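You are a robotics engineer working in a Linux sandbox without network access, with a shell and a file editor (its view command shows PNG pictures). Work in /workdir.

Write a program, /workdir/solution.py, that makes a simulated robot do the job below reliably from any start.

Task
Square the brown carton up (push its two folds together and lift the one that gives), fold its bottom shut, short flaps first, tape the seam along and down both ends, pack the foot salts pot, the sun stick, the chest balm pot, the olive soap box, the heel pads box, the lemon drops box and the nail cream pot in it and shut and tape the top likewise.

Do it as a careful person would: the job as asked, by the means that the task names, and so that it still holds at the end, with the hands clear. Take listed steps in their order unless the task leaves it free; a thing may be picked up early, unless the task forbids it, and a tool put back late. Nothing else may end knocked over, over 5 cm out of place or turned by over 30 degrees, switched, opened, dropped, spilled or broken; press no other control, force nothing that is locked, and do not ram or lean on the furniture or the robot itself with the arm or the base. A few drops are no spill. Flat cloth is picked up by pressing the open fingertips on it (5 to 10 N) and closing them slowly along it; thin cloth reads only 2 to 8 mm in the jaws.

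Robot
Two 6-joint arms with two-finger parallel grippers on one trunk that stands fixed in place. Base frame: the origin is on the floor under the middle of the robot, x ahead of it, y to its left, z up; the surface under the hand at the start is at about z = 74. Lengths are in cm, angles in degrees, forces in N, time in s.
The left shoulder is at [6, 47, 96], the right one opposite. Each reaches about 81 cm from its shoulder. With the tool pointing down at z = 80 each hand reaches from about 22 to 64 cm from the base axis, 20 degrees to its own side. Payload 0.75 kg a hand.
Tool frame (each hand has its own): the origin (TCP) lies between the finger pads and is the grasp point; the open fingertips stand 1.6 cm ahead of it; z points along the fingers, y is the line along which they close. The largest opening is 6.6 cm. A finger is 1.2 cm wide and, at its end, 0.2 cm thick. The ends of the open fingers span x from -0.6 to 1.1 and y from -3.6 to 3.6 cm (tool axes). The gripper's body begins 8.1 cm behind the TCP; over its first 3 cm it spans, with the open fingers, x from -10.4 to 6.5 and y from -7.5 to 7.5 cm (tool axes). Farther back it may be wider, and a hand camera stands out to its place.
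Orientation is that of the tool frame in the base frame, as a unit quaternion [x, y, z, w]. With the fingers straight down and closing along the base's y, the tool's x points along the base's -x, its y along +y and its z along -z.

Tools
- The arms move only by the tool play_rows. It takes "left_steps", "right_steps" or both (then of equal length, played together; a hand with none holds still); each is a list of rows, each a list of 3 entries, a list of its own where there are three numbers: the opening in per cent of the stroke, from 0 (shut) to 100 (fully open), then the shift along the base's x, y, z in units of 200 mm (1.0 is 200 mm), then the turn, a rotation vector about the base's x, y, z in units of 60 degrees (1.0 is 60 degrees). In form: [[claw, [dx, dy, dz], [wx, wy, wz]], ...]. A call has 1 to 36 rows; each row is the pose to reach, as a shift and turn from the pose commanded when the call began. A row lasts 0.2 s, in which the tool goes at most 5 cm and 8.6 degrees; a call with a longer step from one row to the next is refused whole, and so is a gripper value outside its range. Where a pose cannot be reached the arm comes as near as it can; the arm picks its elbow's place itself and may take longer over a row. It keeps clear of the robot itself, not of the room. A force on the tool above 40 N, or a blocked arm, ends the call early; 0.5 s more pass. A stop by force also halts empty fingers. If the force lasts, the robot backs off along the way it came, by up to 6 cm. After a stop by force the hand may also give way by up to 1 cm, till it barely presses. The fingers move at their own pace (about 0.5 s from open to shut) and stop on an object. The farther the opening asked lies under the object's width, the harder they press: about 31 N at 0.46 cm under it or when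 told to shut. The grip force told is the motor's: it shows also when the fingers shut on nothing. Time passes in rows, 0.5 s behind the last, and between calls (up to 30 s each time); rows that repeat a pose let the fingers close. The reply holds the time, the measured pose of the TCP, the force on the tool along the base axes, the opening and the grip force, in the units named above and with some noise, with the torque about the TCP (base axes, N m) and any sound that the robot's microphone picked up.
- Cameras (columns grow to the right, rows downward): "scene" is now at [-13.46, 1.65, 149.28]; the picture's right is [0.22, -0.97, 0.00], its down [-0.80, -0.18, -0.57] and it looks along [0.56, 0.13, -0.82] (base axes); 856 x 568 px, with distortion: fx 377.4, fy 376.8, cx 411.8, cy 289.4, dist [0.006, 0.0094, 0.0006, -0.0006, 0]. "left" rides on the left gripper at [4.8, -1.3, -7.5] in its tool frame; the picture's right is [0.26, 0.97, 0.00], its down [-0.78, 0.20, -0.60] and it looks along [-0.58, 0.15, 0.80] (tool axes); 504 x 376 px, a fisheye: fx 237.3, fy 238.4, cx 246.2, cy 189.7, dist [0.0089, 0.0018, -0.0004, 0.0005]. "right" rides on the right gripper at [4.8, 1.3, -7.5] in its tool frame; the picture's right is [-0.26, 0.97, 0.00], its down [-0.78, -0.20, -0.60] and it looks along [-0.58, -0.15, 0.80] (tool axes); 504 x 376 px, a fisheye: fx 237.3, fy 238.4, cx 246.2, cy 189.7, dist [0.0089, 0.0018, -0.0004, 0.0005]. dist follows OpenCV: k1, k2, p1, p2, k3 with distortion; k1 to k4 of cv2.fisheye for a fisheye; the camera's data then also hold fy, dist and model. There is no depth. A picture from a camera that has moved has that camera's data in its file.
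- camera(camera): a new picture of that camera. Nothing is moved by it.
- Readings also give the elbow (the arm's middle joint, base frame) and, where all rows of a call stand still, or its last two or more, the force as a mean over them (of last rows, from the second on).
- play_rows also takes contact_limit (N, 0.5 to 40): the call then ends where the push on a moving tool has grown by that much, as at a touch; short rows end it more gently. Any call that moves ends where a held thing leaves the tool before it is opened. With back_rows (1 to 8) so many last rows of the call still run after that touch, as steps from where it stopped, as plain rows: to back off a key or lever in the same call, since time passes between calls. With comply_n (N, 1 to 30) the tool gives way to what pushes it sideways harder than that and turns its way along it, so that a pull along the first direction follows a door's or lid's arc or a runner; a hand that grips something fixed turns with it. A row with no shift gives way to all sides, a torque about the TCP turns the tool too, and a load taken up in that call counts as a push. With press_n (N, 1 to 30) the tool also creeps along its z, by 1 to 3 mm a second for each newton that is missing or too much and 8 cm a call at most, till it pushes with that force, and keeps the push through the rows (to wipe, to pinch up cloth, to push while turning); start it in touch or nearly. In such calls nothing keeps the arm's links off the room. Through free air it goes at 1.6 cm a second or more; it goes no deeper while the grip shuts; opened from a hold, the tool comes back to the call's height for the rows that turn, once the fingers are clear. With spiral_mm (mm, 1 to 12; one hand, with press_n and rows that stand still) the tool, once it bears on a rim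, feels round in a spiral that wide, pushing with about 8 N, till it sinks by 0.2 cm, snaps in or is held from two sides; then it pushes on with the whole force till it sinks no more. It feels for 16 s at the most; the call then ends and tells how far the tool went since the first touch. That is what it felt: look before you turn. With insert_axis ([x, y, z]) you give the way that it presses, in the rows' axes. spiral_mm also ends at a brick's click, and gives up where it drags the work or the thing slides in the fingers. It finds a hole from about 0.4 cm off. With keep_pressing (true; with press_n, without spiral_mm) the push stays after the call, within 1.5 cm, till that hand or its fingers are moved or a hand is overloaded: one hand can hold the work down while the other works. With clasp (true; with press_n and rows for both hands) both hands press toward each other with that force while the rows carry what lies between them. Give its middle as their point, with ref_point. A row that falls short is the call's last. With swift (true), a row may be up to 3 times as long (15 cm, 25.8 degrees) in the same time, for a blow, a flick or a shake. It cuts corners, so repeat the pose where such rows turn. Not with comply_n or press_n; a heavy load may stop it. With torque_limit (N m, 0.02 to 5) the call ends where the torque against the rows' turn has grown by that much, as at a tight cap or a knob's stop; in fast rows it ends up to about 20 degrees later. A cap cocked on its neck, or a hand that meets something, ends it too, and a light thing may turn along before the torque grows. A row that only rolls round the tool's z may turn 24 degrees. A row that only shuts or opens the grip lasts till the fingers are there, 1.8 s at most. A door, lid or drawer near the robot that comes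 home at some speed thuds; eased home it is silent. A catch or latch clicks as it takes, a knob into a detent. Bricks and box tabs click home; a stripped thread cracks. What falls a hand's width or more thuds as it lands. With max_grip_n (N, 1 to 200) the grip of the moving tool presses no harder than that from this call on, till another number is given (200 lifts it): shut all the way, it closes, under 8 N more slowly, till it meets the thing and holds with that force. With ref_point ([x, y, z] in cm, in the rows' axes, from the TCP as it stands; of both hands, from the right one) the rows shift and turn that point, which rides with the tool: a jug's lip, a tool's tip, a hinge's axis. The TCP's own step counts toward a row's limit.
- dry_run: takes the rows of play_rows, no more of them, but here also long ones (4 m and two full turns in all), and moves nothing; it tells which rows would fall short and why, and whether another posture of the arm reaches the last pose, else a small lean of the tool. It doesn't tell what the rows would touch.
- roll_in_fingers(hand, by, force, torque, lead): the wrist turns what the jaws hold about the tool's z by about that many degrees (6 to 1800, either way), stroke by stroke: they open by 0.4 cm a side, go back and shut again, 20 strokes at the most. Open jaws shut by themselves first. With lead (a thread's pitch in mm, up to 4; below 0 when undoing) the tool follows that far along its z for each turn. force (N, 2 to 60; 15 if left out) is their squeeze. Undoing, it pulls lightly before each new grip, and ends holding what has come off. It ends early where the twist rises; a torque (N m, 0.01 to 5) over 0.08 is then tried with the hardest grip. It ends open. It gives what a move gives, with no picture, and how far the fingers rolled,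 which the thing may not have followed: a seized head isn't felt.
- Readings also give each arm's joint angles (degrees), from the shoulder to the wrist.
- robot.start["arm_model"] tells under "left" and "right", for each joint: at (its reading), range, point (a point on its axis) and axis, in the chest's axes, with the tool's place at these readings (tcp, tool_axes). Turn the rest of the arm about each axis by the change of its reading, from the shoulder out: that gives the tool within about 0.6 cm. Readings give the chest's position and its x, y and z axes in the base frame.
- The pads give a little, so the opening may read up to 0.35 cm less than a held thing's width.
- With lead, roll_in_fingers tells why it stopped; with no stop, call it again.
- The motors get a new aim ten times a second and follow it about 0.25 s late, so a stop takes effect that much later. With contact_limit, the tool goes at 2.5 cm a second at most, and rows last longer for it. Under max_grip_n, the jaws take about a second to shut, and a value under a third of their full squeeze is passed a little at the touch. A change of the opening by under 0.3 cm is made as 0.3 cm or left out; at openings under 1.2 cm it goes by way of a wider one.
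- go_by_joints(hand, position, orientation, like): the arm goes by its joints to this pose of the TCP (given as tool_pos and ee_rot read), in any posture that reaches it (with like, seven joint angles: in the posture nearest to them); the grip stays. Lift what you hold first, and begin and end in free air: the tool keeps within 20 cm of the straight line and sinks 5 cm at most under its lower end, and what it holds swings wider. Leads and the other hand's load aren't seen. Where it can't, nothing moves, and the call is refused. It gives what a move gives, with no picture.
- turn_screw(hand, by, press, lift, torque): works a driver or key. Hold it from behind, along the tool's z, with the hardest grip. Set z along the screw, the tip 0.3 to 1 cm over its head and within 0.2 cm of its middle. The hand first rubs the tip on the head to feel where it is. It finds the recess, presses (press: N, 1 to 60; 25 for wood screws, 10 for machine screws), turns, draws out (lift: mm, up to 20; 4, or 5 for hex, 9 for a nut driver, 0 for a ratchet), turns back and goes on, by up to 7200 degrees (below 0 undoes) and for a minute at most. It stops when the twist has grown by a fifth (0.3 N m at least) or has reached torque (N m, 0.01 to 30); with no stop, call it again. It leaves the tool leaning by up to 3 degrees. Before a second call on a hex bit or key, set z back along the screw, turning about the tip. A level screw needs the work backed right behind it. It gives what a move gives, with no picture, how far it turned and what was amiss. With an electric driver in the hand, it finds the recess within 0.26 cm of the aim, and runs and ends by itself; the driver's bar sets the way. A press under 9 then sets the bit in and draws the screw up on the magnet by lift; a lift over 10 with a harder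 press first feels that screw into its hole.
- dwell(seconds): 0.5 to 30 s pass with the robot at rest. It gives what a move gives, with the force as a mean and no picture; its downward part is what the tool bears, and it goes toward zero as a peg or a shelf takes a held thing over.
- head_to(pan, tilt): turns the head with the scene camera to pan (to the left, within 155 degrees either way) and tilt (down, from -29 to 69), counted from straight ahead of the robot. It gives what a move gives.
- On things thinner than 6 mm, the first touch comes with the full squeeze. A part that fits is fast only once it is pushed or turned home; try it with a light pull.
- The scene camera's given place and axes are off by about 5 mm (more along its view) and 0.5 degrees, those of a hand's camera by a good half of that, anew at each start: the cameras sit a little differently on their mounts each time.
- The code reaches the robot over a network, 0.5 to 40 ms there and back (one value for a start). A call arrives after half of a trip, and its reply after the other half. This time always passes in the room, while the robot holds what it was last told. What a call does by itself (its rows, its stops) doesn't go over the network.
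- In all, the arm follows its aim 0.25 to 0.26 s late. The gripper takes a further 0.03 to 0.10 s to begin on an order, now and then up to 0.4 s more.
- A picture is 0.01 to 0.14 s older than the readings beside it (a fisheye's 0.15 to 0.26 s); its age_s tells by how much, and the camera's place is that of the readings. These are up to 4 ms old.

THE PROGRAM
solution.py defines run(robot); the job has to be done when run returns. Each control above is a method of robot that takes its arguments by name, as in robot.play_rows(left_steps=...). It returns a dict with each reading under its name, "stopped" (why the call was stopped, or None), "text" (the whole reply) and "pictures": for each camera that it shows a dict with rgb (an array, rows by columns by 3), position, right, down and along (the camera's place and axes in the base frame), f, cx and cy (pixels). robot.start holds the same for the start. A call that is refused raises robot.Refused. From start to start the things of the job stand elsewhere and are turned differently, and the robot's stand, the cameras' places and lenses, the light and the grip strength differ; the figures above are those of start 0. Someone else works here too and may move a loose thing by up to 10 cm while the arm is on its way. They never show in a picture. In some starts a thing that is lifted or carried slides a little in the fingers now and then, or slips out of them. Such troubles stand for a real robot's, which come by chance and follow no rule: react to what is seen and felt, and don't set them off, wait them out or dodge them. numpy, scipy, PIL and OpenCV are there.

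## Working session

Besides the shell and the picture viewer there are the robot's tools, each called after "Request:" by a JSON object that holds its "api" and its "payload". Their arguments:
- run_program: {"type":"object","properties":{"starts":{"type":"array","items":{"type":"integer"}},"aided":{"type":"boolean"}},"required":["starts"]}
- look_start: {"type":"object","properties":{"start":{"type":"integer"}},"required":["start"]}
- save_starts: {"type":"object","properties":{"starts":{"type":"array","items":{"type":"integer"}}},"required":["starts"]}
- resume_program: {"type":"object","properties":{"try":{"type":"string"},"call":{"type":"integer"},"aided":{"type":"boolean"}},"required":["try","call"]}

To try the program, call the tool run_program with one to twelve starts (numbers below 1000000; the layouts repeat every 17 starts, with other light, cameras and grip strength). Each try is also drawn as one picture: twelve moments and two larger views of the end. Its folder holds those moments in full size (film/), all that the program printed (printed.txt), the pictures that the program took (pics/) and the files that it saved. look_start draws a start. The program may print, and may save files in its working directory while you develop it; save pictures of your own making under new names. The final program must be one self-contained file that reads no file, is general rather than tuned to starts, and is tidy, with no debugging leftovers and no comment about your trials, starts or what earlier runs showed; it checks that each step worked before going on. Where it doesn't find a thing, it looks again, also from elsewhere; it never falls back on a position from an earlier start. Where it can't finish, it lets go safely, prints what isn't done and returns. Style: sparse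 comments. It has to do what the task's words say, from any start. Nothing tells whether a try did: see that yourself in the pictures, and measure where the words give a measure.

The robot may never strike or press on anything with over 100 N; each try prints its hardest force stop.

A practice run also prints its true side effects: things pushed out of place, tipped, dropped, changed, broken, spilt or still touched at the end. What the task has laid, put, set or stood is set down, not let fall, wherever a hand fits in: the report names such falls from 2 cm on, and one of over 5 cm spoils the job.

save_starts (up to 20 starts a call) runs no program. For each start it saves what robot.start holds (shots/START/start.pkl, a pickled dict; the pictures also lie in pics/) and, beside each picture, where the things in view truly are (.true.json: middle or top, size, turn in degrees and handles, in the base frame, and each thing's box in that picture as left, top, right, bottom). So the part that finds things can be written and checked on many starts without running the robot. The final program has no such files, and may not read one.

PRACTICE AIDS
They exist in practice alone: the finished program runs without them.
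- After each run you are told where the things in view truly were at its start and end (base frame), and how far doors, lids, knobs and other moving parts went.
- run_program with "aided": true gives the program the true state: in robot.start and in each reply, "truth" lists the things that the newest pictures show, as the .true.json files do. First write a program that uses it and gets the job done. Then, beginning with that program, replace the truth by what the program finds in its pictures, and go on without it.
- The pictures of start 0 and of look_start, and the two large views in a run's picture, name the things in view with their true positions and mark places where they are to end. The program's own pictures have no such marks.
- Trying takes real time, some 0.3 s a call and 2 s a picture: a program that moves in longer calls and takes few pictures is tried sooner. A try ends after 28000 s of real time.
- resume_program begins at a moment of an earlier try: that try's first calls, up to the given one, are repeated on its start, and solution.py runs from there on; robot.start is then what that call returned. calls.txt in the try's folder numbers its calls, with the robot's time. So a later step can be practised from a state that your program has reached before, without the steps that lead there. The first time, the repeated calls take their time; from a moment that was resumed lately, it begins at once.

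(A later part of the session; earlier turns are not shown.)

View /workdir/v/a.png

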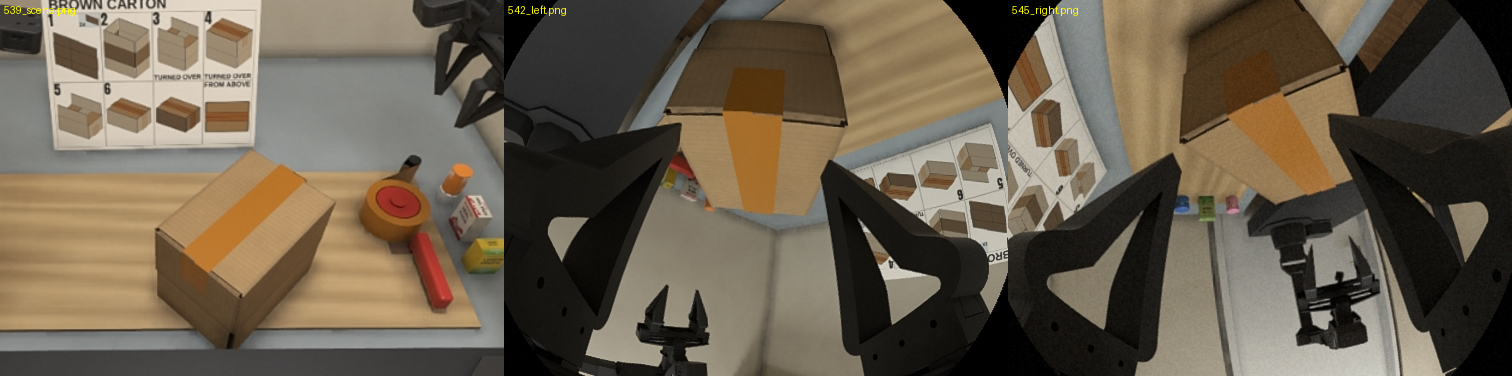

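Request:
{"api": "run_program", "payload": {"starts": [73,74,75,76,77,78,79,80,81,82,83,84]}}

```text
start 73: the program ran to its end; ended at 1350 s after 797 calls; force stops 0; side effects: none; picture: runs/161_start73/film.png
truly, at the start (base frame, cm): brown carton middle [41.3, 10.5, 75.1], turned -89.0 degrees; foot salts pot middle [55.7, 35.1, 78.6], turned -176.0 degrees; brown carton inside top [36.8, 10.4, 82.7], turned -89.0 degrees; sun stick middle [57.9, -1.1, 78.8], turned 156.0 degrees; chest balm pot middle [57.7, 21.5, 77.0], turned 74.0 degrees; olive soap box middle [32.0, 35.4, 78.6], turned -146.0 degrees; heel pads box middle [51.1, -19.1, 78.4], turned -47.0 degrees; lemon drops box middle [41.5, -21.5, 77.9], turned 69.0 degrees; nail cream pot middle [43.6, 31.5, 77.4], turned 128.0 degrees; brown carton back bottom flap middle [32.7, -4.6, 76.0], turned to 0.0 degrees (shut 90.0, open 0.0); brown carton back wall middle [41.6, -4.5, 76.0], turned to 178.0 degrees (shut 90.0, open 0.0); brown carton front bottom flap middle [32.4, 10.3, 75.1], turned to 0.0 degrees (shut 90.0, open 0.0); packing board middle [41.5, 3.0, 74.4], turned -89.0 degrees; brown carton left bottom flap middle [32.7, 13.9, 75.7], turned to 0.0 degrees (shut 90.0, open 0.0); brown carton left wall middle [41.2, 14.0, 75.7], turned to 2.0 degrees (shut 90.0, open 0.0); brown carton left top flap middle [49.7, 14.2, 75.7], turned to 0.0 degrees (shut 90.0, open 0.0)
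truly, at the end (base frame, cm): brown carton middle [46.6, -6.1, 80.1], turned -45.0 degrees; red tape gun middle [43.5, -36.4, 77.8], turned -1.0 degrees; brown carton back top flap middle [38.6, -14.5, 85.2], turned to 90.2 degrees (shut 90.0, open 0.0); brown carton back wall middle [35.9, -17.2, 80.1], turned to 90.9 degrees (shut 90.0, open 0.0); brown carton front top flap middle [43.9, -8.8, 85.2], turned to 90.2 degrees (shut 90.0, open 0.0); brown carton left top flap middle [36.1, -6.4, 84.8], turned to 89.9 degrees (shut 90.0, open 0.0)
truly, parts that move: brown carton back bottom flap turns from 90 (shut) to 0 (open) degrees: 0 at the start, -9.7 to 90.3 on the way, 90.1 at the end; brown carton back wall turns from 90 (shut) to 0 (open) degrees: 178 at the start, 47.5 to 178 on the way, 90.9 at the end; brown carton front bottom flap turns from 90 (shut) to 0 (open) degrees: 0 at the start, -4.8 to 90.3 on the way, 90 at the end; brown carton left bottom flap turns from 90 (shut) to 0 (open) degrees: 0 at the start, 0 to 111.5 on the way, 89.8 at the end; brown carton left wall turns from 90 (shut) to 0 (open) degrees: 2 at the start, 2 to 132.5 on the way, 89.1 at the end; brown carton left top flap turns from 90 (shut) to 0 (open) degrees: 0 at the start, 0 to 101.7 on the way, 89.9 at the end; brown carton back top flap turns from 90 (shut) to 0 (open) degrees: 0 at the start, -101.3 to 90.3 on the way, 90.2 at the end; brown carton front top flap turns from 90 (shut) to 0 (open) degrees: 0 at the start, -91.5 to 90.3 on the way, 90.2 at the end
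The carton is packed, shut and taped.

start 74: the program ran to its end; ended at 2200 s after 1282 calls; force stops 1, the hardest at 40 N; side effects: none; picture: runs/161_start74/film.png
truly, at the start (base frame, cm): foot salts pot middle [55.7, 22.8, 78.6], turned -135.0 degrees; brown carton inside top [37.0, 7.1, 82.7], turned -89.0 degrees; sun stick middle [65.7, -12.4, 75.7], turned 92.0 degrees; chest balm pot middle [57.7, 14.1, 77.0], turned -12.0 degrees; olive soap box middle [43.5, 30.0, 78.6], turned 65.0 degrees; heel pads box middle [46.1, -26.4, 78.4], turned -89.0 degrees; lemon drops box middle [39.4, -24.2, 77.9], turned 48.0 degrees; nail cream pot middle [30.6, 22.7, 77.4], turned -53.0 degrees; brown carton back bottom flap middle [32.9, -8.0, 76.0], turned to 0.0 degrees (shut 90.0, open 0.0); brown carton back wall middle [41.8, -7.8, 76.0], turned to 178.0 degrees (shut 90.0, open 0.0); brown carton left bottom flap middle [32.9, 10.6, 75.7], turned to 0.0 degrees (shut 90.0, open 0.0); brown carton front bottom flap middle [32.6, 7.0, 75.1], turned to 0.0 degrees (shut 90.0, open 0.0); packing board middle [41.6, -0.3, 74.4], turned -89.0 degrees; brown carton left wall middle [41.4, 10.7, 75.7], turned to 2.0 degrees (shut 90.0, open 0.0); brown carton back top flap middle [50.7, -7.6, 76.0], turned to 0.0 degrees (shut 90.0, open 0.0); brown carton left top flap middle [49.9, 10.9, 75.7], turned to 0.0 degrees (shut 90.0, open 0.0)
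truly, at the end (base frame, cm): brown carton middle [47.0, -4.9, 80.1], turned -45.0 degrees; red tape gun middle [42.1, -39.4, 77.8], turned 0.0 degrees; brown carton back top flap middle [39.1, -13.3, 85.2], turned to 90.2 degrees (shut 90.0, open 0.0); brown carton back wall middle [36.4, -16.0, 80.1], turned to 91.3 degrees (shut 90.0, open 0.0); brown carton front top flap middle [44.3, -7.6, 85.2], turned to 90.3 degrees (shut 90.0, open 0.0); brown carton left top flap middle [36.5, -5.2, 84.8], turned to 89.9 degrees (shut 90.0, open 0.0)
truly, parts that move: brown carton back bottom flap turns from 90 (shut) to 0 (open) degrees: 0 at the start, -7.7 to 90.4 on the way, 90.1 at the end; brown carton back wall turns from 90 (shut) to 0 (open) degrees: 178 at the start, 45 to 178 on the way, 91.3 at the end; brown carton left bottom flap turns from 90 (shut) to 0 (open) degrees: 0 at the start, 0 to 111.8 on the way, 89.8 at the end; brown carton front bottom flap turns from 90 (shut) to 0 (open) degrees: 0 at the start, -2.2 to 90.3 on the way, 90 at the end; brown carton left wall turns from 90 (shut) to 0 (open) degrees: 2 at the start, 2 to 96 on the way, 88.7 at the end; brown carton back top flap turns from 90 (shut) to 0 (open) degrees: 0 at the start, -99.3 to 90.3 on the way, 90.2 at the end; brown carton left top flap turns from 90 (shut) to 0 (open) degrees: 0 at the start, 0 to 101.7 on the way, 89.9 at the end; brown carton front top flap turns from 90 (shut) to 0 (open) degrees: 0 at the start, -91.6 to 90.3 on the way, 90.3 at the end
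Once more: the hand met something at the sun stick.
Once more: the right arm finds no way to [ 45. -53.  87.].
Once more: the right arm finds no way to [ 45. -53.  87.].
Once more: the seam does not get taped.
The carton is packed, shut and taped.

start 75: the program ran to its end; ended at 1476 s after 879 calls; force stops 0; side effects: none; picture: runs/161_start75/film.png
truly, at the start (base frame, cm): foot salts pot middle [47.0, 15.7, 78.6], turned 97.0 degrees; brown carton inside top [35.9, 0.4, 82.7], turned -88.0 degrees; sun stick middle [70.4, -29.2, 77.9], turned 131.0 degrees; chest balm pot middle [48.6, 28.5, 77.0], turned 85.0 degrees; olive soap box middle [33.9, 24.2, 78.6], turned -146.0 degrees; heel pads box middle [47.6, -27.4, 78.4], turned -174.0 degrees; lemon drops box middle [32.7, -30.1, 77.9], turned 178.0 degrees; nail cream pot middle [41.8, 26.6, 77.4], turned -167.0 degrees; brown carton left bottom flap middle [31.8, 3.8, 75.7], turned to 0.0 degrees (shut 90.0, open 0.0); brown carton left wall middle [40.3, 4.1, 75.7], turned to 2.0 degrees (shut 90.0, open 0.0); brown carton front bottom flap middle [31.5, 0.3, 75.1], turned to 0.0 degrees (shut 90.0, open 0.0); brown carton left top flap middle [48.8, 4.4, 75.7], turned to 0.0 degrees (shut 90.0, open 0.0); brown carton front top flap middle [49.3, 0.9, 75.1], turned to 0.0 degrees (shut 90.0, open 0.0); packing board middle [40.7, -6.9, 74.4], turned -88.0 degrees; brown carton back bottom flap middle [32.0, -14.7, 76.0], turned to 0.0 degrees (shut 90.0, open 0.0); brown carton back wall middle [40.9, -14.4, 76.0], turned to 178.0 degrees (shut 90.0, open 0.0)
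truly, at the end (base frame, cm): brown carton middle [46.7, -5.7, 80.1], turned -44.0 degrees; red tape gun middle [42.0, -46.1, 77.8], turned 1.0 degrees; brown carton back top flap middle [38.7, -14.1, 85.2], turned to 90.2 degrees (shut 90.0, open 0.0); brown carton back wall middle [36.1, -16.9, 80.1], turned to 90.3 degrees (shut 90.0, open 0.0); brown carton front top flap middle [44.0, -8.5, 85.2], turned to 90.2 degrees (shut 90.0, open 0.0); brown carton left top flap middle [36.0, -6.2, 84.8], turned to 89.9 degrees (shut 90.0, open 0.0)
truly, parts that move: brown carton left bottom flap turns from 90 (shut) to 0 (open) degrees: 0 at the start, 0 to 111.8 on the way, 89.8 at the end; brown carton left wall turns from 90 (shut) to 0 (open) degrees: 2 at the start, 2 to 94.7 on the way, 89.7 at the end; brown carton front bottom flap turns from 90 (shut) to 0 (open) degrees: 0 at the start, -6.3 to 90.3 on the way, 90 at the end; brown carton left top flap turns from 90 (shut) to 0 (open) degrees: 0 at the start, 0 to 101.7 on the way, 89.9 at the end; brown carton front top flap turns from 90 (shut) to 0 (open) degrees: 0 at the start, -86.6 to 90.3 on the way, 90.2 at the end; brown carton back bottom flap turns from 90 (shut) to 0 (open) degrees: 0 at the start, -9.5 to 90.3 on the way, 90 at the end; brown carton back wall turns from 90 (shut) to 0 (open) degrees: 178 at the start, 47.5 to 178 on the way, 90.3 at the end; brown carton back top flap turns from 90 (shut) to 0 (open) degrees: 0 at the start, -98.5 to 90.3 on the way, 90.2 at the end
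Once more: the foot salts pot is not where it was.
Once more: the tape gun slipped.
The carton is packed, shut and taped.

start 76: the program ran to its end; ended at 1365 s after 850 calls; force stops 0; side effects: none; picture: runs/161_start76/film.png
truly, at the start (base frame, cm): foot salts pot middle [64.7, 23.3, 77.7], turned 23.0 degrees; brown carton inside top [36.6, 6.1, 82.7], turned -89.0 degrees; sun stick middle [55.3, -23.6, 78.8], turned -44.0 degrees; chest balm pot middle [57.1, 0.1, 77.0], turned -83.0 degrees; olive soap box middle [39.2, 20.6, 78.6], turned -152.0 degrees; heel pads box middle [66.7, -36.7, 77.5], turned 65.0 degrees; lemon drops box middle [29.4, -25.5, 77.9], turned 26.0 degrees; nail cream pot middle [37.3, 30.8, 77.4], turned 126.0 degrees; brown carton left bottom flap middle [32.5, 9.5, 75.7], turned to 0.0 degrees (shut 90.0, open 0.0); brown carton left wall middle [41.0, 9.7, 75.7], turned to 2.0 degrees (shut 90.0, open 0.0); brown carton front bottom flap middle [32.2, 6.0, 75.1], turned to 0.0 degrees (shut 90.0, open 0.0); brown carton back bottom flap middle [32.5, -9.0, 76.0], turned to 0.0 degrees (shut 90.0, open 0.0); brown carton left top flap middle [49.5, 9.8, 75.7], turned to 0.0 degrees (shut 90.0, open 0.0); brown carton front top flap middle [50.0, 6.3, 75.1], turned to 0.0 degrees (shut 90.0, open 0.0); brown carton back wall middle [41.3, -8.8, 76.0], turned to 178.0 degrees (shut 90.0, open 0.0); packing board middle [41.2, -1.3, 74.4], turned -89.0 degrees
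truly, at the end (base frame, cm): brown carton middle [46.2, -5.9, 80.1], turned -45.0 degrees; red tape gun middle [42.4, -40.5, 77.8], turned 0.0 degrees; brown carton back top flap middle [38.1, -14.1, 85.2], turned to 90.2 degrees (shut 90.0, open 0.0); brown carton right top flap middle [46.0, -16.6, 84.8], turned to 89.9 degrees (shut 90.0, open 0.0); brown carton back wall middle [35.4, -16.8, 80.1], turned to 90.5 degrees (shut 90.0, open 0.0); brown carton front top flap middle [43.5, -8.6, 85.2], turned to 90.2 degrees (shut 90.0, open 0.0); brown carton left top flap middle [35.6, -6.1, 84.8], turned to 89.9 degrees (shut 90.0, open 0.0)
truly, parts that move: brown carton left bottom flap turns from 90 (shut) to 0 (open) degrees: 0 at the start, 0 to 111.6 on the way, 89.8 at the end; brown carton left wall turns from 90 (shut) to 0 (open) degrees: 2 at the start, 2 to 135 on the way, 89.5 at the end; brown carton front bottom flap turns from 90 (shut) to 0 (open) degrees: 0 at the start, -2.5 to 90.3 on the way, 90 at the end; brown carton back bottom flap turns from 90 (shut) to 0 (open) degrees: 0 at the start, -9.7 to 90.3 on the way, 90.1 at the end; brown carton left top flap turns from 90 (shut) to 0 (open) degrees: 0 at the start, 0 to 101.7 on the way, 89.9 at the end; brown carton front top flap turns from 90 (shut) to 0 (open) degrees: 0 at the start, -94.8 to 90.3 on the way, 90.2 at the end; brown carton back wall turns from 90 (shut) to 0 (open) degrees: 178 at the start, 45 to 178 on the way, 90.5 at the end; brown carton back top flap turns from 90 (shut) to 0 (open) degrees: 0 at the start, -99.6 to 90.3 on the way, 90.2 at the end
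Once more: the hand missed the chest balm pot.
Once more: the chest balm pot slipped.
The carton is packed, shut and taped.

start 77: the program ran to its end; ended at 1524 s after 924 calls; force stops 0; side effects: none; picture: runs/161_start77/film.png
truly, at the start (base frame, cm): foot salts pot middle [65.2, 18.2, 76.2], turned -88.0 degrees; brown carton inside top [37.9, 2.1, 82.7], turned -89.0 degrees; sun stick middle [66.9, -30.4, 75.8], turned -87.0 degrees; chest balm pot middle [59.3, 0.0, 77.0], turned -126.0 degrees; olive soap box middle [35.3, 18.3, 78.6], turned 94.0 degrees; heel pads box middle [48.5, -30.9, 78.4], turned -76.0 degrees; lemon drops box middle [40.1, -29.5, 77.9], turned -6.0 degrees; nail cream pot middle [30.6, 30.1, 77.4], turned -136.0 degrees; brown carton back wall middle [42.6, -12.8, 76.0], turned to 178.0 degrees (shut 90.0, open 0.0); brown carton back bottom flap middle [33.7, -13.0, 76.0], turned to 0.0 degrees (shut 90.0, open 0.0); brown carton back top flap middle [51.5, -12.7, 76.0], turned to 0.0 degrees (shut 90.0, open 0.0); packing board middle [42.5, -5.3, 74.4], turned -89.0 degrees; brown carton front bottom flap middle [33.5, 2.0, 75.1], turned to 0.0 degrees (shut 90.0, open 0.0); brown carton left bottom flap middle [33.9, 5.5, 75.7], turned to 0.0 degrees (shut 90.0, open 0.0); brown carton left wall middle [42.3, 5.7, 75.7], turned to 2.0 degrees (shut 90.0, open 0.0); brown carton front top flap middle [51.3, 2.3, 75.1], turned to 0.0 degrees (shut 90.0, open 0.0)
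truly, at the end (base frame, cm): brown carton middle [47.1, -5.6, 80.1], turned -44.0 degrees; red tape gun middle [42.4, -44.5, 77.8], turned 0.0 degrees; brown carton back top flap middle [38.9, -13.8, 85.2], turned to 90.2 degrees (shut 90.0, open 0.0); brown carton back wall middle [36.3, -16.5, 80.1], turned to 89.3 degrees (shut 90.0, open 0.0); brown carton front top flap middle [44.5, -8.4, 85.2], turned to 90.2 degrees (shut 90.0, open 0.0); brown carton left top flap middle [36.4, -6.0, 84.8], turned to 89.9 degrees (shut 90.0, open 0.0)
truly, parts that move: brown carton back wall turns from 90 (shut) to 0 (open) degrees: 178 at the start, 89.2 to 178 on the way, 89.3 at the end; brown carton back bottom flap turns from 90 (shut) to 0 (open) degrees: 0 at the start, 0 to 90.1 on the way, 90.1 at the end; brown carton back top flap turns from 90 (shut) to 0 (open) degrees: 0 at the start, -51.7 to 90.3 on the way, 90.2 at the end; brown carton front bottom flap turns from 90 (shut) to 0 (open) degrees: 0 at the start, 0 to 90.1 on the way, 90 at the end; brown carton left bottom flap turns from 90 (shut) to 0 (open) degrees: 0 at the start, 0 to 89.8 on the way, 89.8 at the end; brown carton left wall turns from 90 (shut) to 0 (open) degrees: 2 at the start, 2 to 90.8 on the way, 90.7 at the end; brown carton front top flap turns from 90 (shut) to 0 (open) degrees: 0 at the start, -47.3 to 90.3 on the way, 90.2 at the end; brown carton left top flap turns from 90 (shut) to 0 (open) degrees: 0 at the start, 0 to 101.8 on the way, 89.9 at the end
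Once more: the sun stick slipped.
Once more: the lemon drops box is not where it was.
Once more: the olive soap box slipped.
Once more: the foot salts pot is not where it was.
Once more: the foot salts pot slipped.
The carton is packed, shut and taped.

start 78: the program ran to its end; ended at 1500 s after 906 calls; force stops 0; side effects: none; picture: runs/161_start78/film.png
truly, at the start (base frame, cm): foot salts pot middle [70.1, 21.8, 77.7], turned 72.0 degrees; brown carton inside top [36.7, 8.5, 82.7], turned -89.0 degrees; sun stick middle [51.7, -22.4, 78.8], turned -165.0 degrees; chest balm pot middle [47.2, 36.0, 77.0], turned 31.0 degrees; olive soap box middle [34.9, 35.7, 78.6], turned -119.0 degrees; heel pads box middle [61.7, -5.1, 76.3], turned -89.0 degrees; lemon drops box middle [29.6, -26.9, 77.9], turned 7.0 degrees; nail cream pot middle [39.9, 23.8, 77.4], turned -113.0 degrees; brown carton back bottom flap middle [32.6, -6.6, 76.0], turned to 0.0 degrees (shut 90.0, open 0.0); brown carton left bottom flap middle [32.5, 11.9, 75.7], turned to 0.0 degrees (shut 90.0, open 0.0); brown carton left wall middle [41.0, 12.1, 75.7], turned to 2.0 degrees (shut 90.0, open 0.0); brown carton back wall middle [41.5, -6.4, 76.0], turned to 178.0 degrees (shut 90.0, open 0.0); brown carton front bottom flap middle [32.2, 8.4, 75.1], turned to 0.0 degrees (shut 90.0, open 0.0); packing board middle [41.3, 1.1, 74.4], turned -89.0 degrees; brown carton left top flap middle [49.5, 12.3, 75.7], turned to 0.0 degrees (shut 90.0, open 0.0); brown carton front top flap middle [50.0, 8.8, 75.1], turned to 0.0 degrees (shut 90.0, open 0.0)
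truly, at the end (base frame, cm): brown carton middle [46.1, -7.1, 80.1], turned -45.0 degrees; red tape gun middle [42.6, -38.0, 77.8], turned 1.0 degrees; brown carton back top flap middle [38.3, -15.6, 85.2], turned to 90.2 degrees (shut 90.0, open 0.0); brown carton back wall middle [35.5, -18.3, 80.1], turned to 92.1 degrees (shut 90.0, open 0.0); brown carton front top flap middle [43.4, -9.8, 85.2], turned to 90.3 degrees (shut 90.0, open 0.0); brown carton left top flap middle [35.7, -7.4, 84.8], turned to 90.0 degrees (shut 90.0, open 0.0)
truly, parts that move: brown carton back bottom flap turns from 90 (shut) to 0 (open) degrees: 0 at the start, -9.3 to 90.4 on the way, 90.1 at the end; brown carton left bottom flap turns from 90 (shut) to 0 (open) degrees: 0 at the start, 0 to 111.6 on the way, 89.8 at the end; brown carton left wall turns from 90 (shut) to 0 (open) degrees: 2 at the start, 2 to 96.8 on the way, 87.9 at the end; brown carton back wall turns from 90 (shut) to 0 (open) degrees: 178 at the start, 45 to 178 on the way, 92.1 at the end; brown carton front bottom flap turns from 90 (shut) to 0 (open) degrees: 0 at the start, -2.3 to 90.3 on the way, 90 at the end; brown carton left top flap turns from 90 (shut) to 0 (open) degrees: 0 at the start, 0 to 101.8 on the way, 90 at the end; brown carton front top flap turns from 90 (shut) to 0 (open) degrees: 0 at the start, -87.3 to 90.3 on the way, 90.3 at the end; brown carton back top flap turns from 90 (shut) to 0 (open) degrees: 0 at the start, -103.4 to 90.3 on the way, 90.2 at the end
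Once more: the lemon drops box slipped.
Once more: the lemon drops box slipped.
The carton is packed, shut and taped.

start 79: the program ran to its end; ended at 1275 s after 781 calls; force stops 0; side effects: none; picture: runs/161_start79/film.png
truly, at the start (base frame, cm): foot salts pot middle [65.3, 24.2, 77.7], turned -146.0 degrees; brown carton inside top [31.6, 4.3, 82.7], turned -89.0 degrees; sun stick middle [45.9, -26.5, 78.8], turned 3.0 degrees; chest balm pot middle [41.8, 32.9, 77.0], turned -137.0 degrees; olive soap box middle [30.7, 31.7, 78.6], turned 161.0 degrees; heel pads box middle [59.6, -22.9, 75.4], turned 88.0 degrees; lemon drops box middle [26.0, -27.9, 77.9], turned -58.0 degrees; nail cream pot middle [36.2, 21.4, 77.4], turned -169.0 degrees; brown carton back wall middle [36.4, -10.5, 76.0], turned to 178.0 degrees (shut 90.0, open 0.0); brown carton back bottom flap middle [27.5, -10.7, 76.0], turned to 0.0 degrees (shut 90.0, open 0.0); packing board middle [36.2, -3.0, 74.4], turned -89.0 degrees; brown carton back top flap middle [45.3, -10.3, 76.0], turned to 0.0 degrees (shut 90.0, open 0.0); brown carton front bottom flap middle [27.1, 4.2, 75.1], turned to 0.0 degrees (shut 90.0, open 0.0); brown carton left wall middle [35.9, 8.0, 75.7], turned to 2.0 degrees (shut 90.0, open 0.0); brown carton front top flap middle [44.9, 4.7, 75.1], turned to 0.0 degrees (shut 90.0, open 0.0); brown carton left bottom flap middle [27.5, 7.8, 75.7], turned to 0.0 degrees (shut 90.0, open 0.0)
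truly, at the end (base frame, cm): brown carton middle [47.9, -6.6, 80.1], turned -46.0 degrees; red tape gun middle [37.4, -42.2, 77.8], turned 0.0 degrees; brown carton back top flap middle [39.6, -14.7, 85.2], turned to 90.2 degrees (shut 90.0, open 0.0); brown carton back wall middle [36.8, -17.3, 80.1], turned to 90.2 degrees (shut 90.0, open 0.0); brown carton front top flap middle [45.1, -9.3, 85.2], turned to 90.3 degrees (shut 90.0, open 0.0); brown carton left top flap middle [37.2, -6.6, 84.8], turned to 89.9 degrees (shut 90.0, open 0.0)
truly, parts that move: brown carton back wall turns from 90 (shut) to 0 (open) degrees: 178 at the start, 90.1 to 178 on the way, 90.2 at the end; brown carton back bottom flap turns from 90 (shut) to 0 (open) degrees: 0 at the start, 0 to 90.2 on the way, 90.1 at the end; brown carton back top flap turns from 90 (shut) to 0 (open) degrees: 0 at the start, -49.5 to 90.3 on the way, 90.2 at the end; brown carton front bottom flap turns from 90 (shut) to 0 (open) degrees: 0 at the start, 0 to 90.1 on the way, 90 at the end; brown carton left wall turns from 90 (shut) to 0 (open) degrees: 2 at the start, 2 to 89.9 on the way, 89.8 at the end; brown carton front top flap turns from 90 (shut) to 0 (open) degrees: 0 at the start, -46.2 to 90.3 on the way, 90.3 at the end; brown carton left bottom flap turns from 90 (shut) to 0 (open) degrees: 0 at the start, 0 to 89.8 on the way, 89.8 at the end; brown carton left top flap turns from 90 (shut) to 0 (open) degrees: 0 at the start, 0 to 101.7 on the way, 89.9 at the end
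Once more: the lemon drops box is not where it was.
The carton is packed, shut and taped.

start 80: the program ran to its end; ended at 1311 s after 810 calls; force stops 0; side effects: none; picture: runs/161_start80/film.png
truly, at the start (base frame, cm): foot salts pot middle [45.0, 29.9, 78.6], turned -25.0 degrees; brown carton inside top [32.0, 4.0, 82.7], turned -89.0 degrees; sun stick middle [47.2, -26.2, 78.8], turned 165.0 degrees; chest balm pot middle [52.6, 4.8, 77.0], turned -6.0 degrees; olive soap box middle [31.5, 29.5, 78.6], turned 118.0 degrees; heel pads box middle [41.0, -27.1, 78.4], turned -112.0 degrees; lemon drops box middle [32.2, -28.3, 77.9], turned -3.0 degrees; nail cream pot middle [31.4, 19.5, 77.4], turned 164.0 degrees; brown carton left wall middle [36.4, 7.6, 75.7], turned to 2.0 degrees (shut 90.0, open 0.0); brown carton left bottom flap middle [27.9, 7.4, 75.7], turned to 0.0 degrees (shut 90.0, open 0.0); brown carton front bottom flap middle [27.6, 3.9, 75.1], turned to 0.0 degrees (shut 90.0, open 0.0); brown carton left top flap middle [44.9, 7.8, 75.7], turned to 0.0 degrees (shut 90.0, open 0.0); brown carton back wall middle [36.8, -10.9, 76.0], turned to 178.0 degrees (shut 90.0, open 0.0); brown carton back bottom flap middle [28.0, -11.1, 76.0], turned to 0.0 degrees (shut 90.0, open 0.0); brown carton front top flap middle [45.4, 4.3, 75.1], turned to 0.0 degrees (shut 90.0, open 0.0); packing board middle [36.7, -3.4, 74.4], turned -89.0 degrees
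truly, at the end (base frame, cm): brown carton middle [46.9, -6.1, 80.1], turned -45.0 degrees; red tape gun middle [38.0, -42.6, 77.8], turned 0.0 degrees; brown carton back top flap middle [38.9, -14.4, 85.2], turned to 90.2 degrees (shut 90.0, open 0.0); brown carton right top flap middle [46.8, -16.9, 84.8], turned to 90.0 degrees (shut 90.0, open 0.0); brown carton back wall middle [36.3, -17.1, 80.1], turned to 90.9 degrees (shut 90.0, open 0.0); brown carton front top flap middle [44.3, -8.8, 85.2], turned to 90.3 degrees (shut 90.0, open 0.0); brown carton left top flap middle [36.4, -6.4, 84.8], turned to 90.0 degrees (shut 90.0, open 0.0)
truly, parts that move: brown carton left wall turns from 90 (shut) to 0 (open) degrees: 2 at the start, 2 to 135 on the way, 89.1 at the end; brown carton left bottom flap turns from 90 (shut) to 0 (open) degrees: 0 at the start, 0 to 111.7 on the way, 89.8 at the end; brown carton front bottom flap turns from 90 (shut) to 0 (open) degrees: 0 at the start, -20 to 90.3 on the way, 90 at the end; brown carton left top flap turns from 90 (shut) to 0 (open) degrees: 0 at the start, 0 to 101.8 on the way, 90 at the end; brown carton back wall turns from 90 (shut) to 0 (open) degrees: 178 at the start, 45 to 178 on the way, 90.9 at the end; brown carton back bottom flap turns from 90 (shut) to 0 (open) degrees: 0 at the start, -15.4 to 90.4 on the way, 90.1 at the end; brown carton front top flap turns from 90 (shut) to 0 (open) degrees: 0 at the start, -93.2 to 90.3 on the way, 90.3 at the end; brown carton back top flap turns from 90 (shut) to 0 (open) degrees: 0 at the start, -98.5 to 90.3 on the way, 90.2 at the end
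Once more: the chest balm pot is not where it was.
The carton is packed, shut and taped.

start 81: the program ran to its end; ended at 1420 s after 883 calls; force stops 1, the hardest at 40 N; side effects: none; picture: runs/161_start81/film.png
truly, at the start (base frame, cm): foot salts pot middle [48.1, 21.2, 78.6], turned -136.0 degrees; brown carton inside top [32.7, 5.1, 82.7], turned -90.0 degrees; sun stick middle [57.5, -7.2, 76.8], turned -108.0 degrees; chest balm pot middle [47.1, 31.7, 77.0], turned -175.0 degrees; olive soap box middle [39.3, 19.7, 78.6], turned 123.0 degrees; heel pads box middle [68.1, -26.4, 77.5], turned -40.0 degrees; lemon drops box middle [30.7, -26.7, 77.9], turned -137.0 degrees; nail cream pot middle [27.2, 28.2, 77.4], turned 122.0 degrees; brown carton back wall middle [37.0, -9.9, 76.0], turned to 178.0 degrees (shut 90.0, open 0.0); brown carton back bottom flap middle [28.1, -9.8, 76.0], turned to 0.0 degrees (shut 90.0, open 0.0); packing board middle [37.1, -2.4, 74.4], turned -90.0 degrees; brown carton back top flap middle [45.9, -9.9, 76.0], turned to 0.0 degrees (shut 90.0, open 0.0); brown carton front bottom flap middle [28.3, 5.2, 75.1], turned to 0.0 degrees (shut 90.0, open 0.0); brown carton left wall middle [37.2, 8.6, 75.7], turned to 2.0 degrees (shut 90.0, open 0.0); brown carton left bottom flap middle [28.7, 8.7, 75.7], turned to 0.0 degrees (shut 90.0, open 0.0); brown carton front top flap middle [46.0, 5.0, 75.1], turned to 0.0 degrees (shut 90.0, open 0.0)
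truly, at the end (base frame, cm): brown carton middle [46.8, -7.5, 80.1], turned -47.0 degrees; red tape gun middle [36.6, -41.8, 77.8], turned -2.0 degrees; brown carton back top flap middle [38.3, -15.4, 85.2], turned to 90.2 degrees (shut 90.0, open 0.0); brown carton back wall middle [35.5, -18.0, 80.1], turned to 90.5 degrees (shut 90.0, open 0.0); brown carton front top flap middle [44.0, -10.1, 85.2], turned to 90.3 degrees (shut 90.0, open 0.0); brown carton left top flap middle [36.2, -7.3, 84.8], turned to 90.0 degrees (shut 90.0, open 0.0)
truly, parts that move: brown carton back wall turns from 90 (shut) to 0 (open) degrees: 178 at the start, 48 to 178 on the way, 90.5 at the end; brown carton back bottom flap turns from 90 (shut) to 0 (open) degrees: 0 at the start, -13.6 to 90.3 on the way, 90.1 at the end; brown carton back top flap turns from 90 (shut) to 0 (open) degrees: 0 at the start, -101 to 90.3 on the way, 90.2 at the end; brown carton front bottom flap turns from 90 (shut) to 0 (open) degrees: 0 at the start, -3.1 to 90.3 on the way, 90 at the end; brown carton left wall turns from 90 (shut) to 0 (open) degrees: 2 at the start, 2 to 96 on the way, 89.5 at the end; brown carton left bottom flap turns from 90 (shut) to 0 (open) degrees: 0 at the start, 0 to 111.9 on the way, 89.8 at the end; brown carton front top flap turns from 90 (shut) to 0 (open) degrees: 0 at the start, -87.8 to 90.3 on the way, 90.3 at the end; brown carton left top flap turns from 90 (shut) to 0 (open) degrees: 0 at the start, 0 to 101.7 on the way, 90 at the end
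Once more: the nail cream pot is not where it was.
The carton is packed, shut and taped.

start 82: the program ran to its end; ended at 1347 s after 839 calls; force stops 0; side effects: none; picture: runs/161_start82/film.png
truly, at the start (base frame, cm): brown carton middle [42.5, 1.0, 75.1], turned -90.0 degrees; foot salts pot middle [66.0, 24.2, 76.3], turned -97.0 degrees; brown carton inside top [38.0, 1.0, 82.7], turned -90.0 degrees; sun stick middle [62.6, -26.8, 77.9], turned -169.0 degrees; chest balm pot middle [54.2, 29.3, 77.0], turned 79.0 degrees; olive soap box middle [43.5, 15.7, 78.6], turned 162.0 degrees; heel pads box middle [56.0, -32.5, 78.4], turned -180.0 degrees; lemon drops box middle [40.5, -30.8, 77.9], turned 2.0 degrees; nail cream pot middle [31.6, 23.2, 77.4], turned -135.0 degrees; brown carton back bottom flap middle [33.6, -14.0, 76.0], turned to 0.0 degrees (shut 90.0, open 0.0); brown carton back wall middle [42.5, -14.0, 76.0], turned to 178.0 degrees (shut 90.0, open 0.0); brown carton left bottom flap middle [34.0, 4.5, 75.7], turned to 0.0 degrees (shut 90.0, open 0.0); brown carton left wall middle [42.5, 4.5, 75.7], turned to 2.0 degrees (shut 90.0, open 0.0); packing board middle [42.5, -6.5, 74.4], turned -90.0 degrees; brown carton front bottom flap middle [33.6, 1.0, 75.1], turned to 0.0 degrees (shut 90.0, open 0.0); brown carton back top flap middle [51.4, -14.0, 76.0], turned to 0.0 degrees (shut 90.0, open 0.0)
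truly, at the end (base frame, cm): brown carton middle [46.7, -6.5, 80.1], turned -46.0 degrees; red tape gun middle [41.7, -45.3, 77.8], turned 0.0 degrees; brown carton back top flap middle [38.4, -14.6, 85.2], turned to 90.2 degrees (shut 90.0, open 0.0); brown carton back wall middle [35.7, -17.3, 80.1], turned to 90.3 degrees (shut 90.0, open 0.0); brown carton front top flap middle [43.9, -9.2, 85.2], turned to 90.3 degrees (shut 90.0, open 0.0); brown carton left top flap middle [36.1, -6.6, 84.8], turned to 89.9 degrees (shut 90.0, open 0.0)
truly, parts that move: brown carton back bottom flap turns from 90 (shut) to 0 (open) degrees: 0 at the start, -13.5 to 90.3 on the way, 90 at the end; brown carton back wall turns from 90 (shut) to 0 (open) degrees: 178 at the start, 46.6 to 178 on the way, 90.3 at the end; brown carton left bottom flap turns from 90 (shut) to 0 (open) degrees: 0 at the start, 0 to 111.6 on the way, 89.8 at the end; brown carton left wall turns from 90 (shut) to 0 (open) degrees: 2 at the start, 2 to 96.5 on the way, 89.7 at the end; brown carton front bottom flap turns from 90 (shut) to 0 (open) degrees: 0 at the start, -16.5 to 90.3 on the way, 90 at the end; brown carton back top flap turns from 90 (shut) to 0 (open) degrees: 0 at the start, -98.2 to 90.3 on the way, 90.2 at the end; brown carton left top flap turns from 90 (shut) to 0 (open) degrees: 0 at the start, 0 to 101.8 on the way, 89.9 at the end; brown carton front top flap turns from 90 (shut) to 0 (open) degrees: 0 at the start, -94.5 to 90.3 on the way, 90.3 at the end
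Once more: the olive soap box is not where it was.
The carton is packed, shut and taped.

start 83: the program ran to its end; ended at 1216 s after 741 calls; force stops 0; side effects: none; picture: runs/161_start83/film.png
truly, at the start (base frame, cm): brown carton middle [41.5, 8.8, 75.1], turned -87.0 degrees; foot salts pot middle [58.1, 13.4, 78.6], turned 45.0 degrees; brown carton inside top [37.1, 8.5, 82.7], turned -87.0 degrees; sun stick middle [54.0, -19.0, 78.8], turned -73.0 degrees; chest balm pot middle [56.1, 28.3, 77.0], turned 117.0 degrees; olive soap box middle [32.4, 35.1, 78.6], turned -33.0 degrees; heel pads box middle [50.7, -25.6, 78.4], turned -128.0 degrees; lemon drops box middle [30.8, -24.6, 77.9], turned 125.0 degrees; nail cream pot middle [37.9, 29.1, 77.4], turned -82.0 degrees; brown carton back bottom flap middle [33.4, -6.7, 76.0], turned to 0.0 degrees (shut 90.0, open 0.0); brown carton left wall middle [41.3, 12.3, 75.7], turned to 2.0 degrees (shut 90.0, open 0.0); brown carton left top flap middle [49.8, 12.7, 75.7], turned to 0.0 degrees (shut 90.0, open 0.0); brown carton left bottom flap middle [32.9, 11.8, 75.7], turned to 0.0 degrees (shut 90.0, open 0.0); brown carton back wall middle [42.3, -6.2, 76.0], turned to 178.0 degrees (shut 90.0, open 0.0); brown carton front top flap middle [50.4, 9.2, 75.1], turned to 0.0 degrees (shut 90.0, open 0.0); brown carton front bottom flap middle [32.7, 8.3, 75.1], turned to 0.0 degrees (shut 90.0, open 0.0)
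truly, at the end (base frame, cm): brown carton middle [47.5, -6.0, 80.1], turned -46.0 degrees; red tape gun middle [44.7, -37.7, 77.8], turned 3.0 degrees; brown carton back top flap middle [39.3, -14.1, 85.2], turned to 90.2 degrees (shut 90.0, open 0.0); brown carton back wall middle [36.5, -16.8, 80.1], turned to 90.3 degrees (shut 90.0, open 0.0); brown carton front top flap middle [44.8, -8.7, 85.2], turned to 90.2 degrees (shut 90.0, open 0.0); brown carton left top flap middle [36.9, -6.1, 84.8], turned to 89.9 degrees (shut 90.0, open 0.0)
truly, parts that move: brown carton back bottom flap turns from 90 (shut) to 0 (open) degrees: 0 at the start, -7.7 to 90.3 on the way, 90.1 at the end; brown carton left wall turns from 90 (shut) to 0 (open) degrees: 2 at the start, 2 to 135 on the way, 89.7 at the end; brown carton left top flap turns from 90 (shut) to 0 (open) degrees: 0 at the start, 0 to 101.7 on the way, 89.9 at the end; brown carton left bottom flap turns from 90 (shut) to 0 (open) degrees: 0 at the start, 0 to 111.7 on the way, 89.8 at the end; brown carton back wall turns from 90 (shut) to 0 (open) degrees: 178 at the start, 45 to 178 on the way, 90.3 at the end; brown carton front top flap turns from 90 (shut) to 0 (open) degrees: 0 at the start, -91.1 to 90.4 on the way, 90.2 at the end; brown carton front bottom flap turns from 90 (shut) to 0 (open) degrees: 0 at the start, -2.3 to 90.3 on the way, 90 at the end; brown carton back top flap turns from 90 (shut) to 0 (open) degrees: 0 at the start, -99.8 to 90.3 on the way, 90.2 at the end
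The carton is packed, shut and taped.

start 84: the program ran to its end; ended at 664 s after 453 calls; force stops 0; side effects: none; picture: runs/161_start84/film.png
truly, at the start (base frame, cm): brown carton middle [42.5, 1.0, 75.1], turned -90.0 degrees; foot salts pot middle [64.9, 20.9, 76.2], turned 83.0 degrees; brown carton inside top [38.0, 1.0, 82.7], turned -90.0 degrees; sun stick middle [65.3, -14.8, 75.7], turned -92.0 degrees; chest balm pot middle [59.3, -4.7, 77.0], turned -84.0 degrees; olive soap box middle [44.5, 25.8, 78.6], turned -173.0 degrees; heel pads box middle [53.6, -30.3, 78.4], turned 52.0 degrees; lemon drops box middle [30.8, -34.2, 77.9], turned 11.0 degrees; nail cream pot middle [35.2, 22.0, 77.4], turned 6.0 degrees; brown carton back bottom flap middle [33.6, -14.0, 76.0], turned to 0.0 degrees (shut 90.0, open 0.0); brown carton left bottom flap middle [34.0, 4.5, 75.7], turned to 0.0 degrees (shut 90.0, open 0.0); brown carton left wall middle [42.5, 4.5, 75.7], turned to 2.0 degrees (shut 90.0, open 0.0); brown carton back wall middle [42.5, -14.0, 76.0], turned to 178.0 degrees (shut 90.0, open 0.0); brown carton front bottom flap middle [33.6, 1.0, 75.1], turned to 0.0 degrees (shut 90.0, open 0.0); packing board middle [42.5, -6.5, 74.4], turned -90.0 degrees; brown carton left top flap middle [51.0, 4.5, 75.7], turned to 0.0 degrees (shut 90.0, open 0.0)
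truly, at the end (base frame, cm): brown carton middle [26.8, -14.6, 87.5], turned -67.0 degrees; foot salts pot middle [53.7, 35.3, 78.6], turned -98.0 degrees; brown carton inside top [33.8, -11.6, 92.0], turned -67.0 degrees; sun stick middle [53.5, -57.9, 77.9], turned 164.0 degrees; chest balm pot middle [45.4, -57.7, 76.1], turned -113.0 degrees; olive soap box middle [45.6, 35.5, 78.6], turned 1.0 degrees; heel pads box middle [36.0, -57.8, 77.5], turned 0.0 degrees; lemon drops box middle [27.2, -57.8, 77.0], turned 1.0 degrees; nail cream pot middle [37.6, 35.1, 77.4], turned 125.0 degrees; brown carton right bottom flap middle [38.3, -22.0, 96.0], turned to 0.0 degrees (shut 90.0, open 0.0); brown carton right wall middle [38.3, -21.9, 87.5], turned to 89.1 degrees (shut 90.0, open 0.0); brown carton front bottom flap middle [26.7, -14.7, 96.4], turned to -2.3 degrees (shut 90.0, open 0.0); red tape gun middle [43.9, -45.5, 77.8], turned 0.0 degrees; brown carton right top flap middle [38.3, -22.0, 79.1], turned to -0.0 degrees (shut 90.0, open 0.0); brown carton back bottom flap middle [41.1, -8.7, 96.4], turned to -1.4 degrees (shut 90.0, open 0.0); brown carton back wall middle [41.0, -8.7, 87.5], turned to 90.9 degrees (shut 90.0, open 0.0)
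truly, parts that move: brown carton back bottom flap turns from 90 (shut) to 0 (open) degrees: 0 at the start, -14 to 0.1 on the way, -1.4 at the end; brown carton left bottom flap turns from 90 (shut) to 0 (open) degrees: 0 at the start, 0 to 0 on the way, 0 at the end; brown carton left wall turns from 90 (shut) to 0 (open) degrees: 2 at the start, 2 to 98.9 on the way, 89.1 at the end; brown carton back wall turns from 90 (shut) to 0 (open) degrees: 178 at the start, 45 to 178 on the way, 90.9 at the end; brown carton front bottom flap turns from 90 (shut) to 0 (open) degrees: 0 at the start, -17.3 to 0.6 on the way, -2.3 at the end; brown carton left top flap turns from 90 (shut) to 0 (open) degrees: 0 at the start, 0 to 0 on the way, 0 at the end; brown carton back top flap turns from 90 (shut) to 0 (open) degrees: 0 at the start, 0 to 0 on the way, 0 at the end; brown carton front top flap turns from 90 (shut) to 0 (open) degrees: 0 at the start, -0.6 to 1.2 on the way, -0.6 at the end
Once more: the right arm has no room at the carton.
Once more: the right arm has no room at the carton.
Once more: the right arm has no room at the carton.
Stopped, because the right arm has no room at the carton. Not done: folding and taping its bottom; putting the tape gun by; turning the carton over; packing the goods; folding and taping the top; putting the tape gun back; drawing the hands back.
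```

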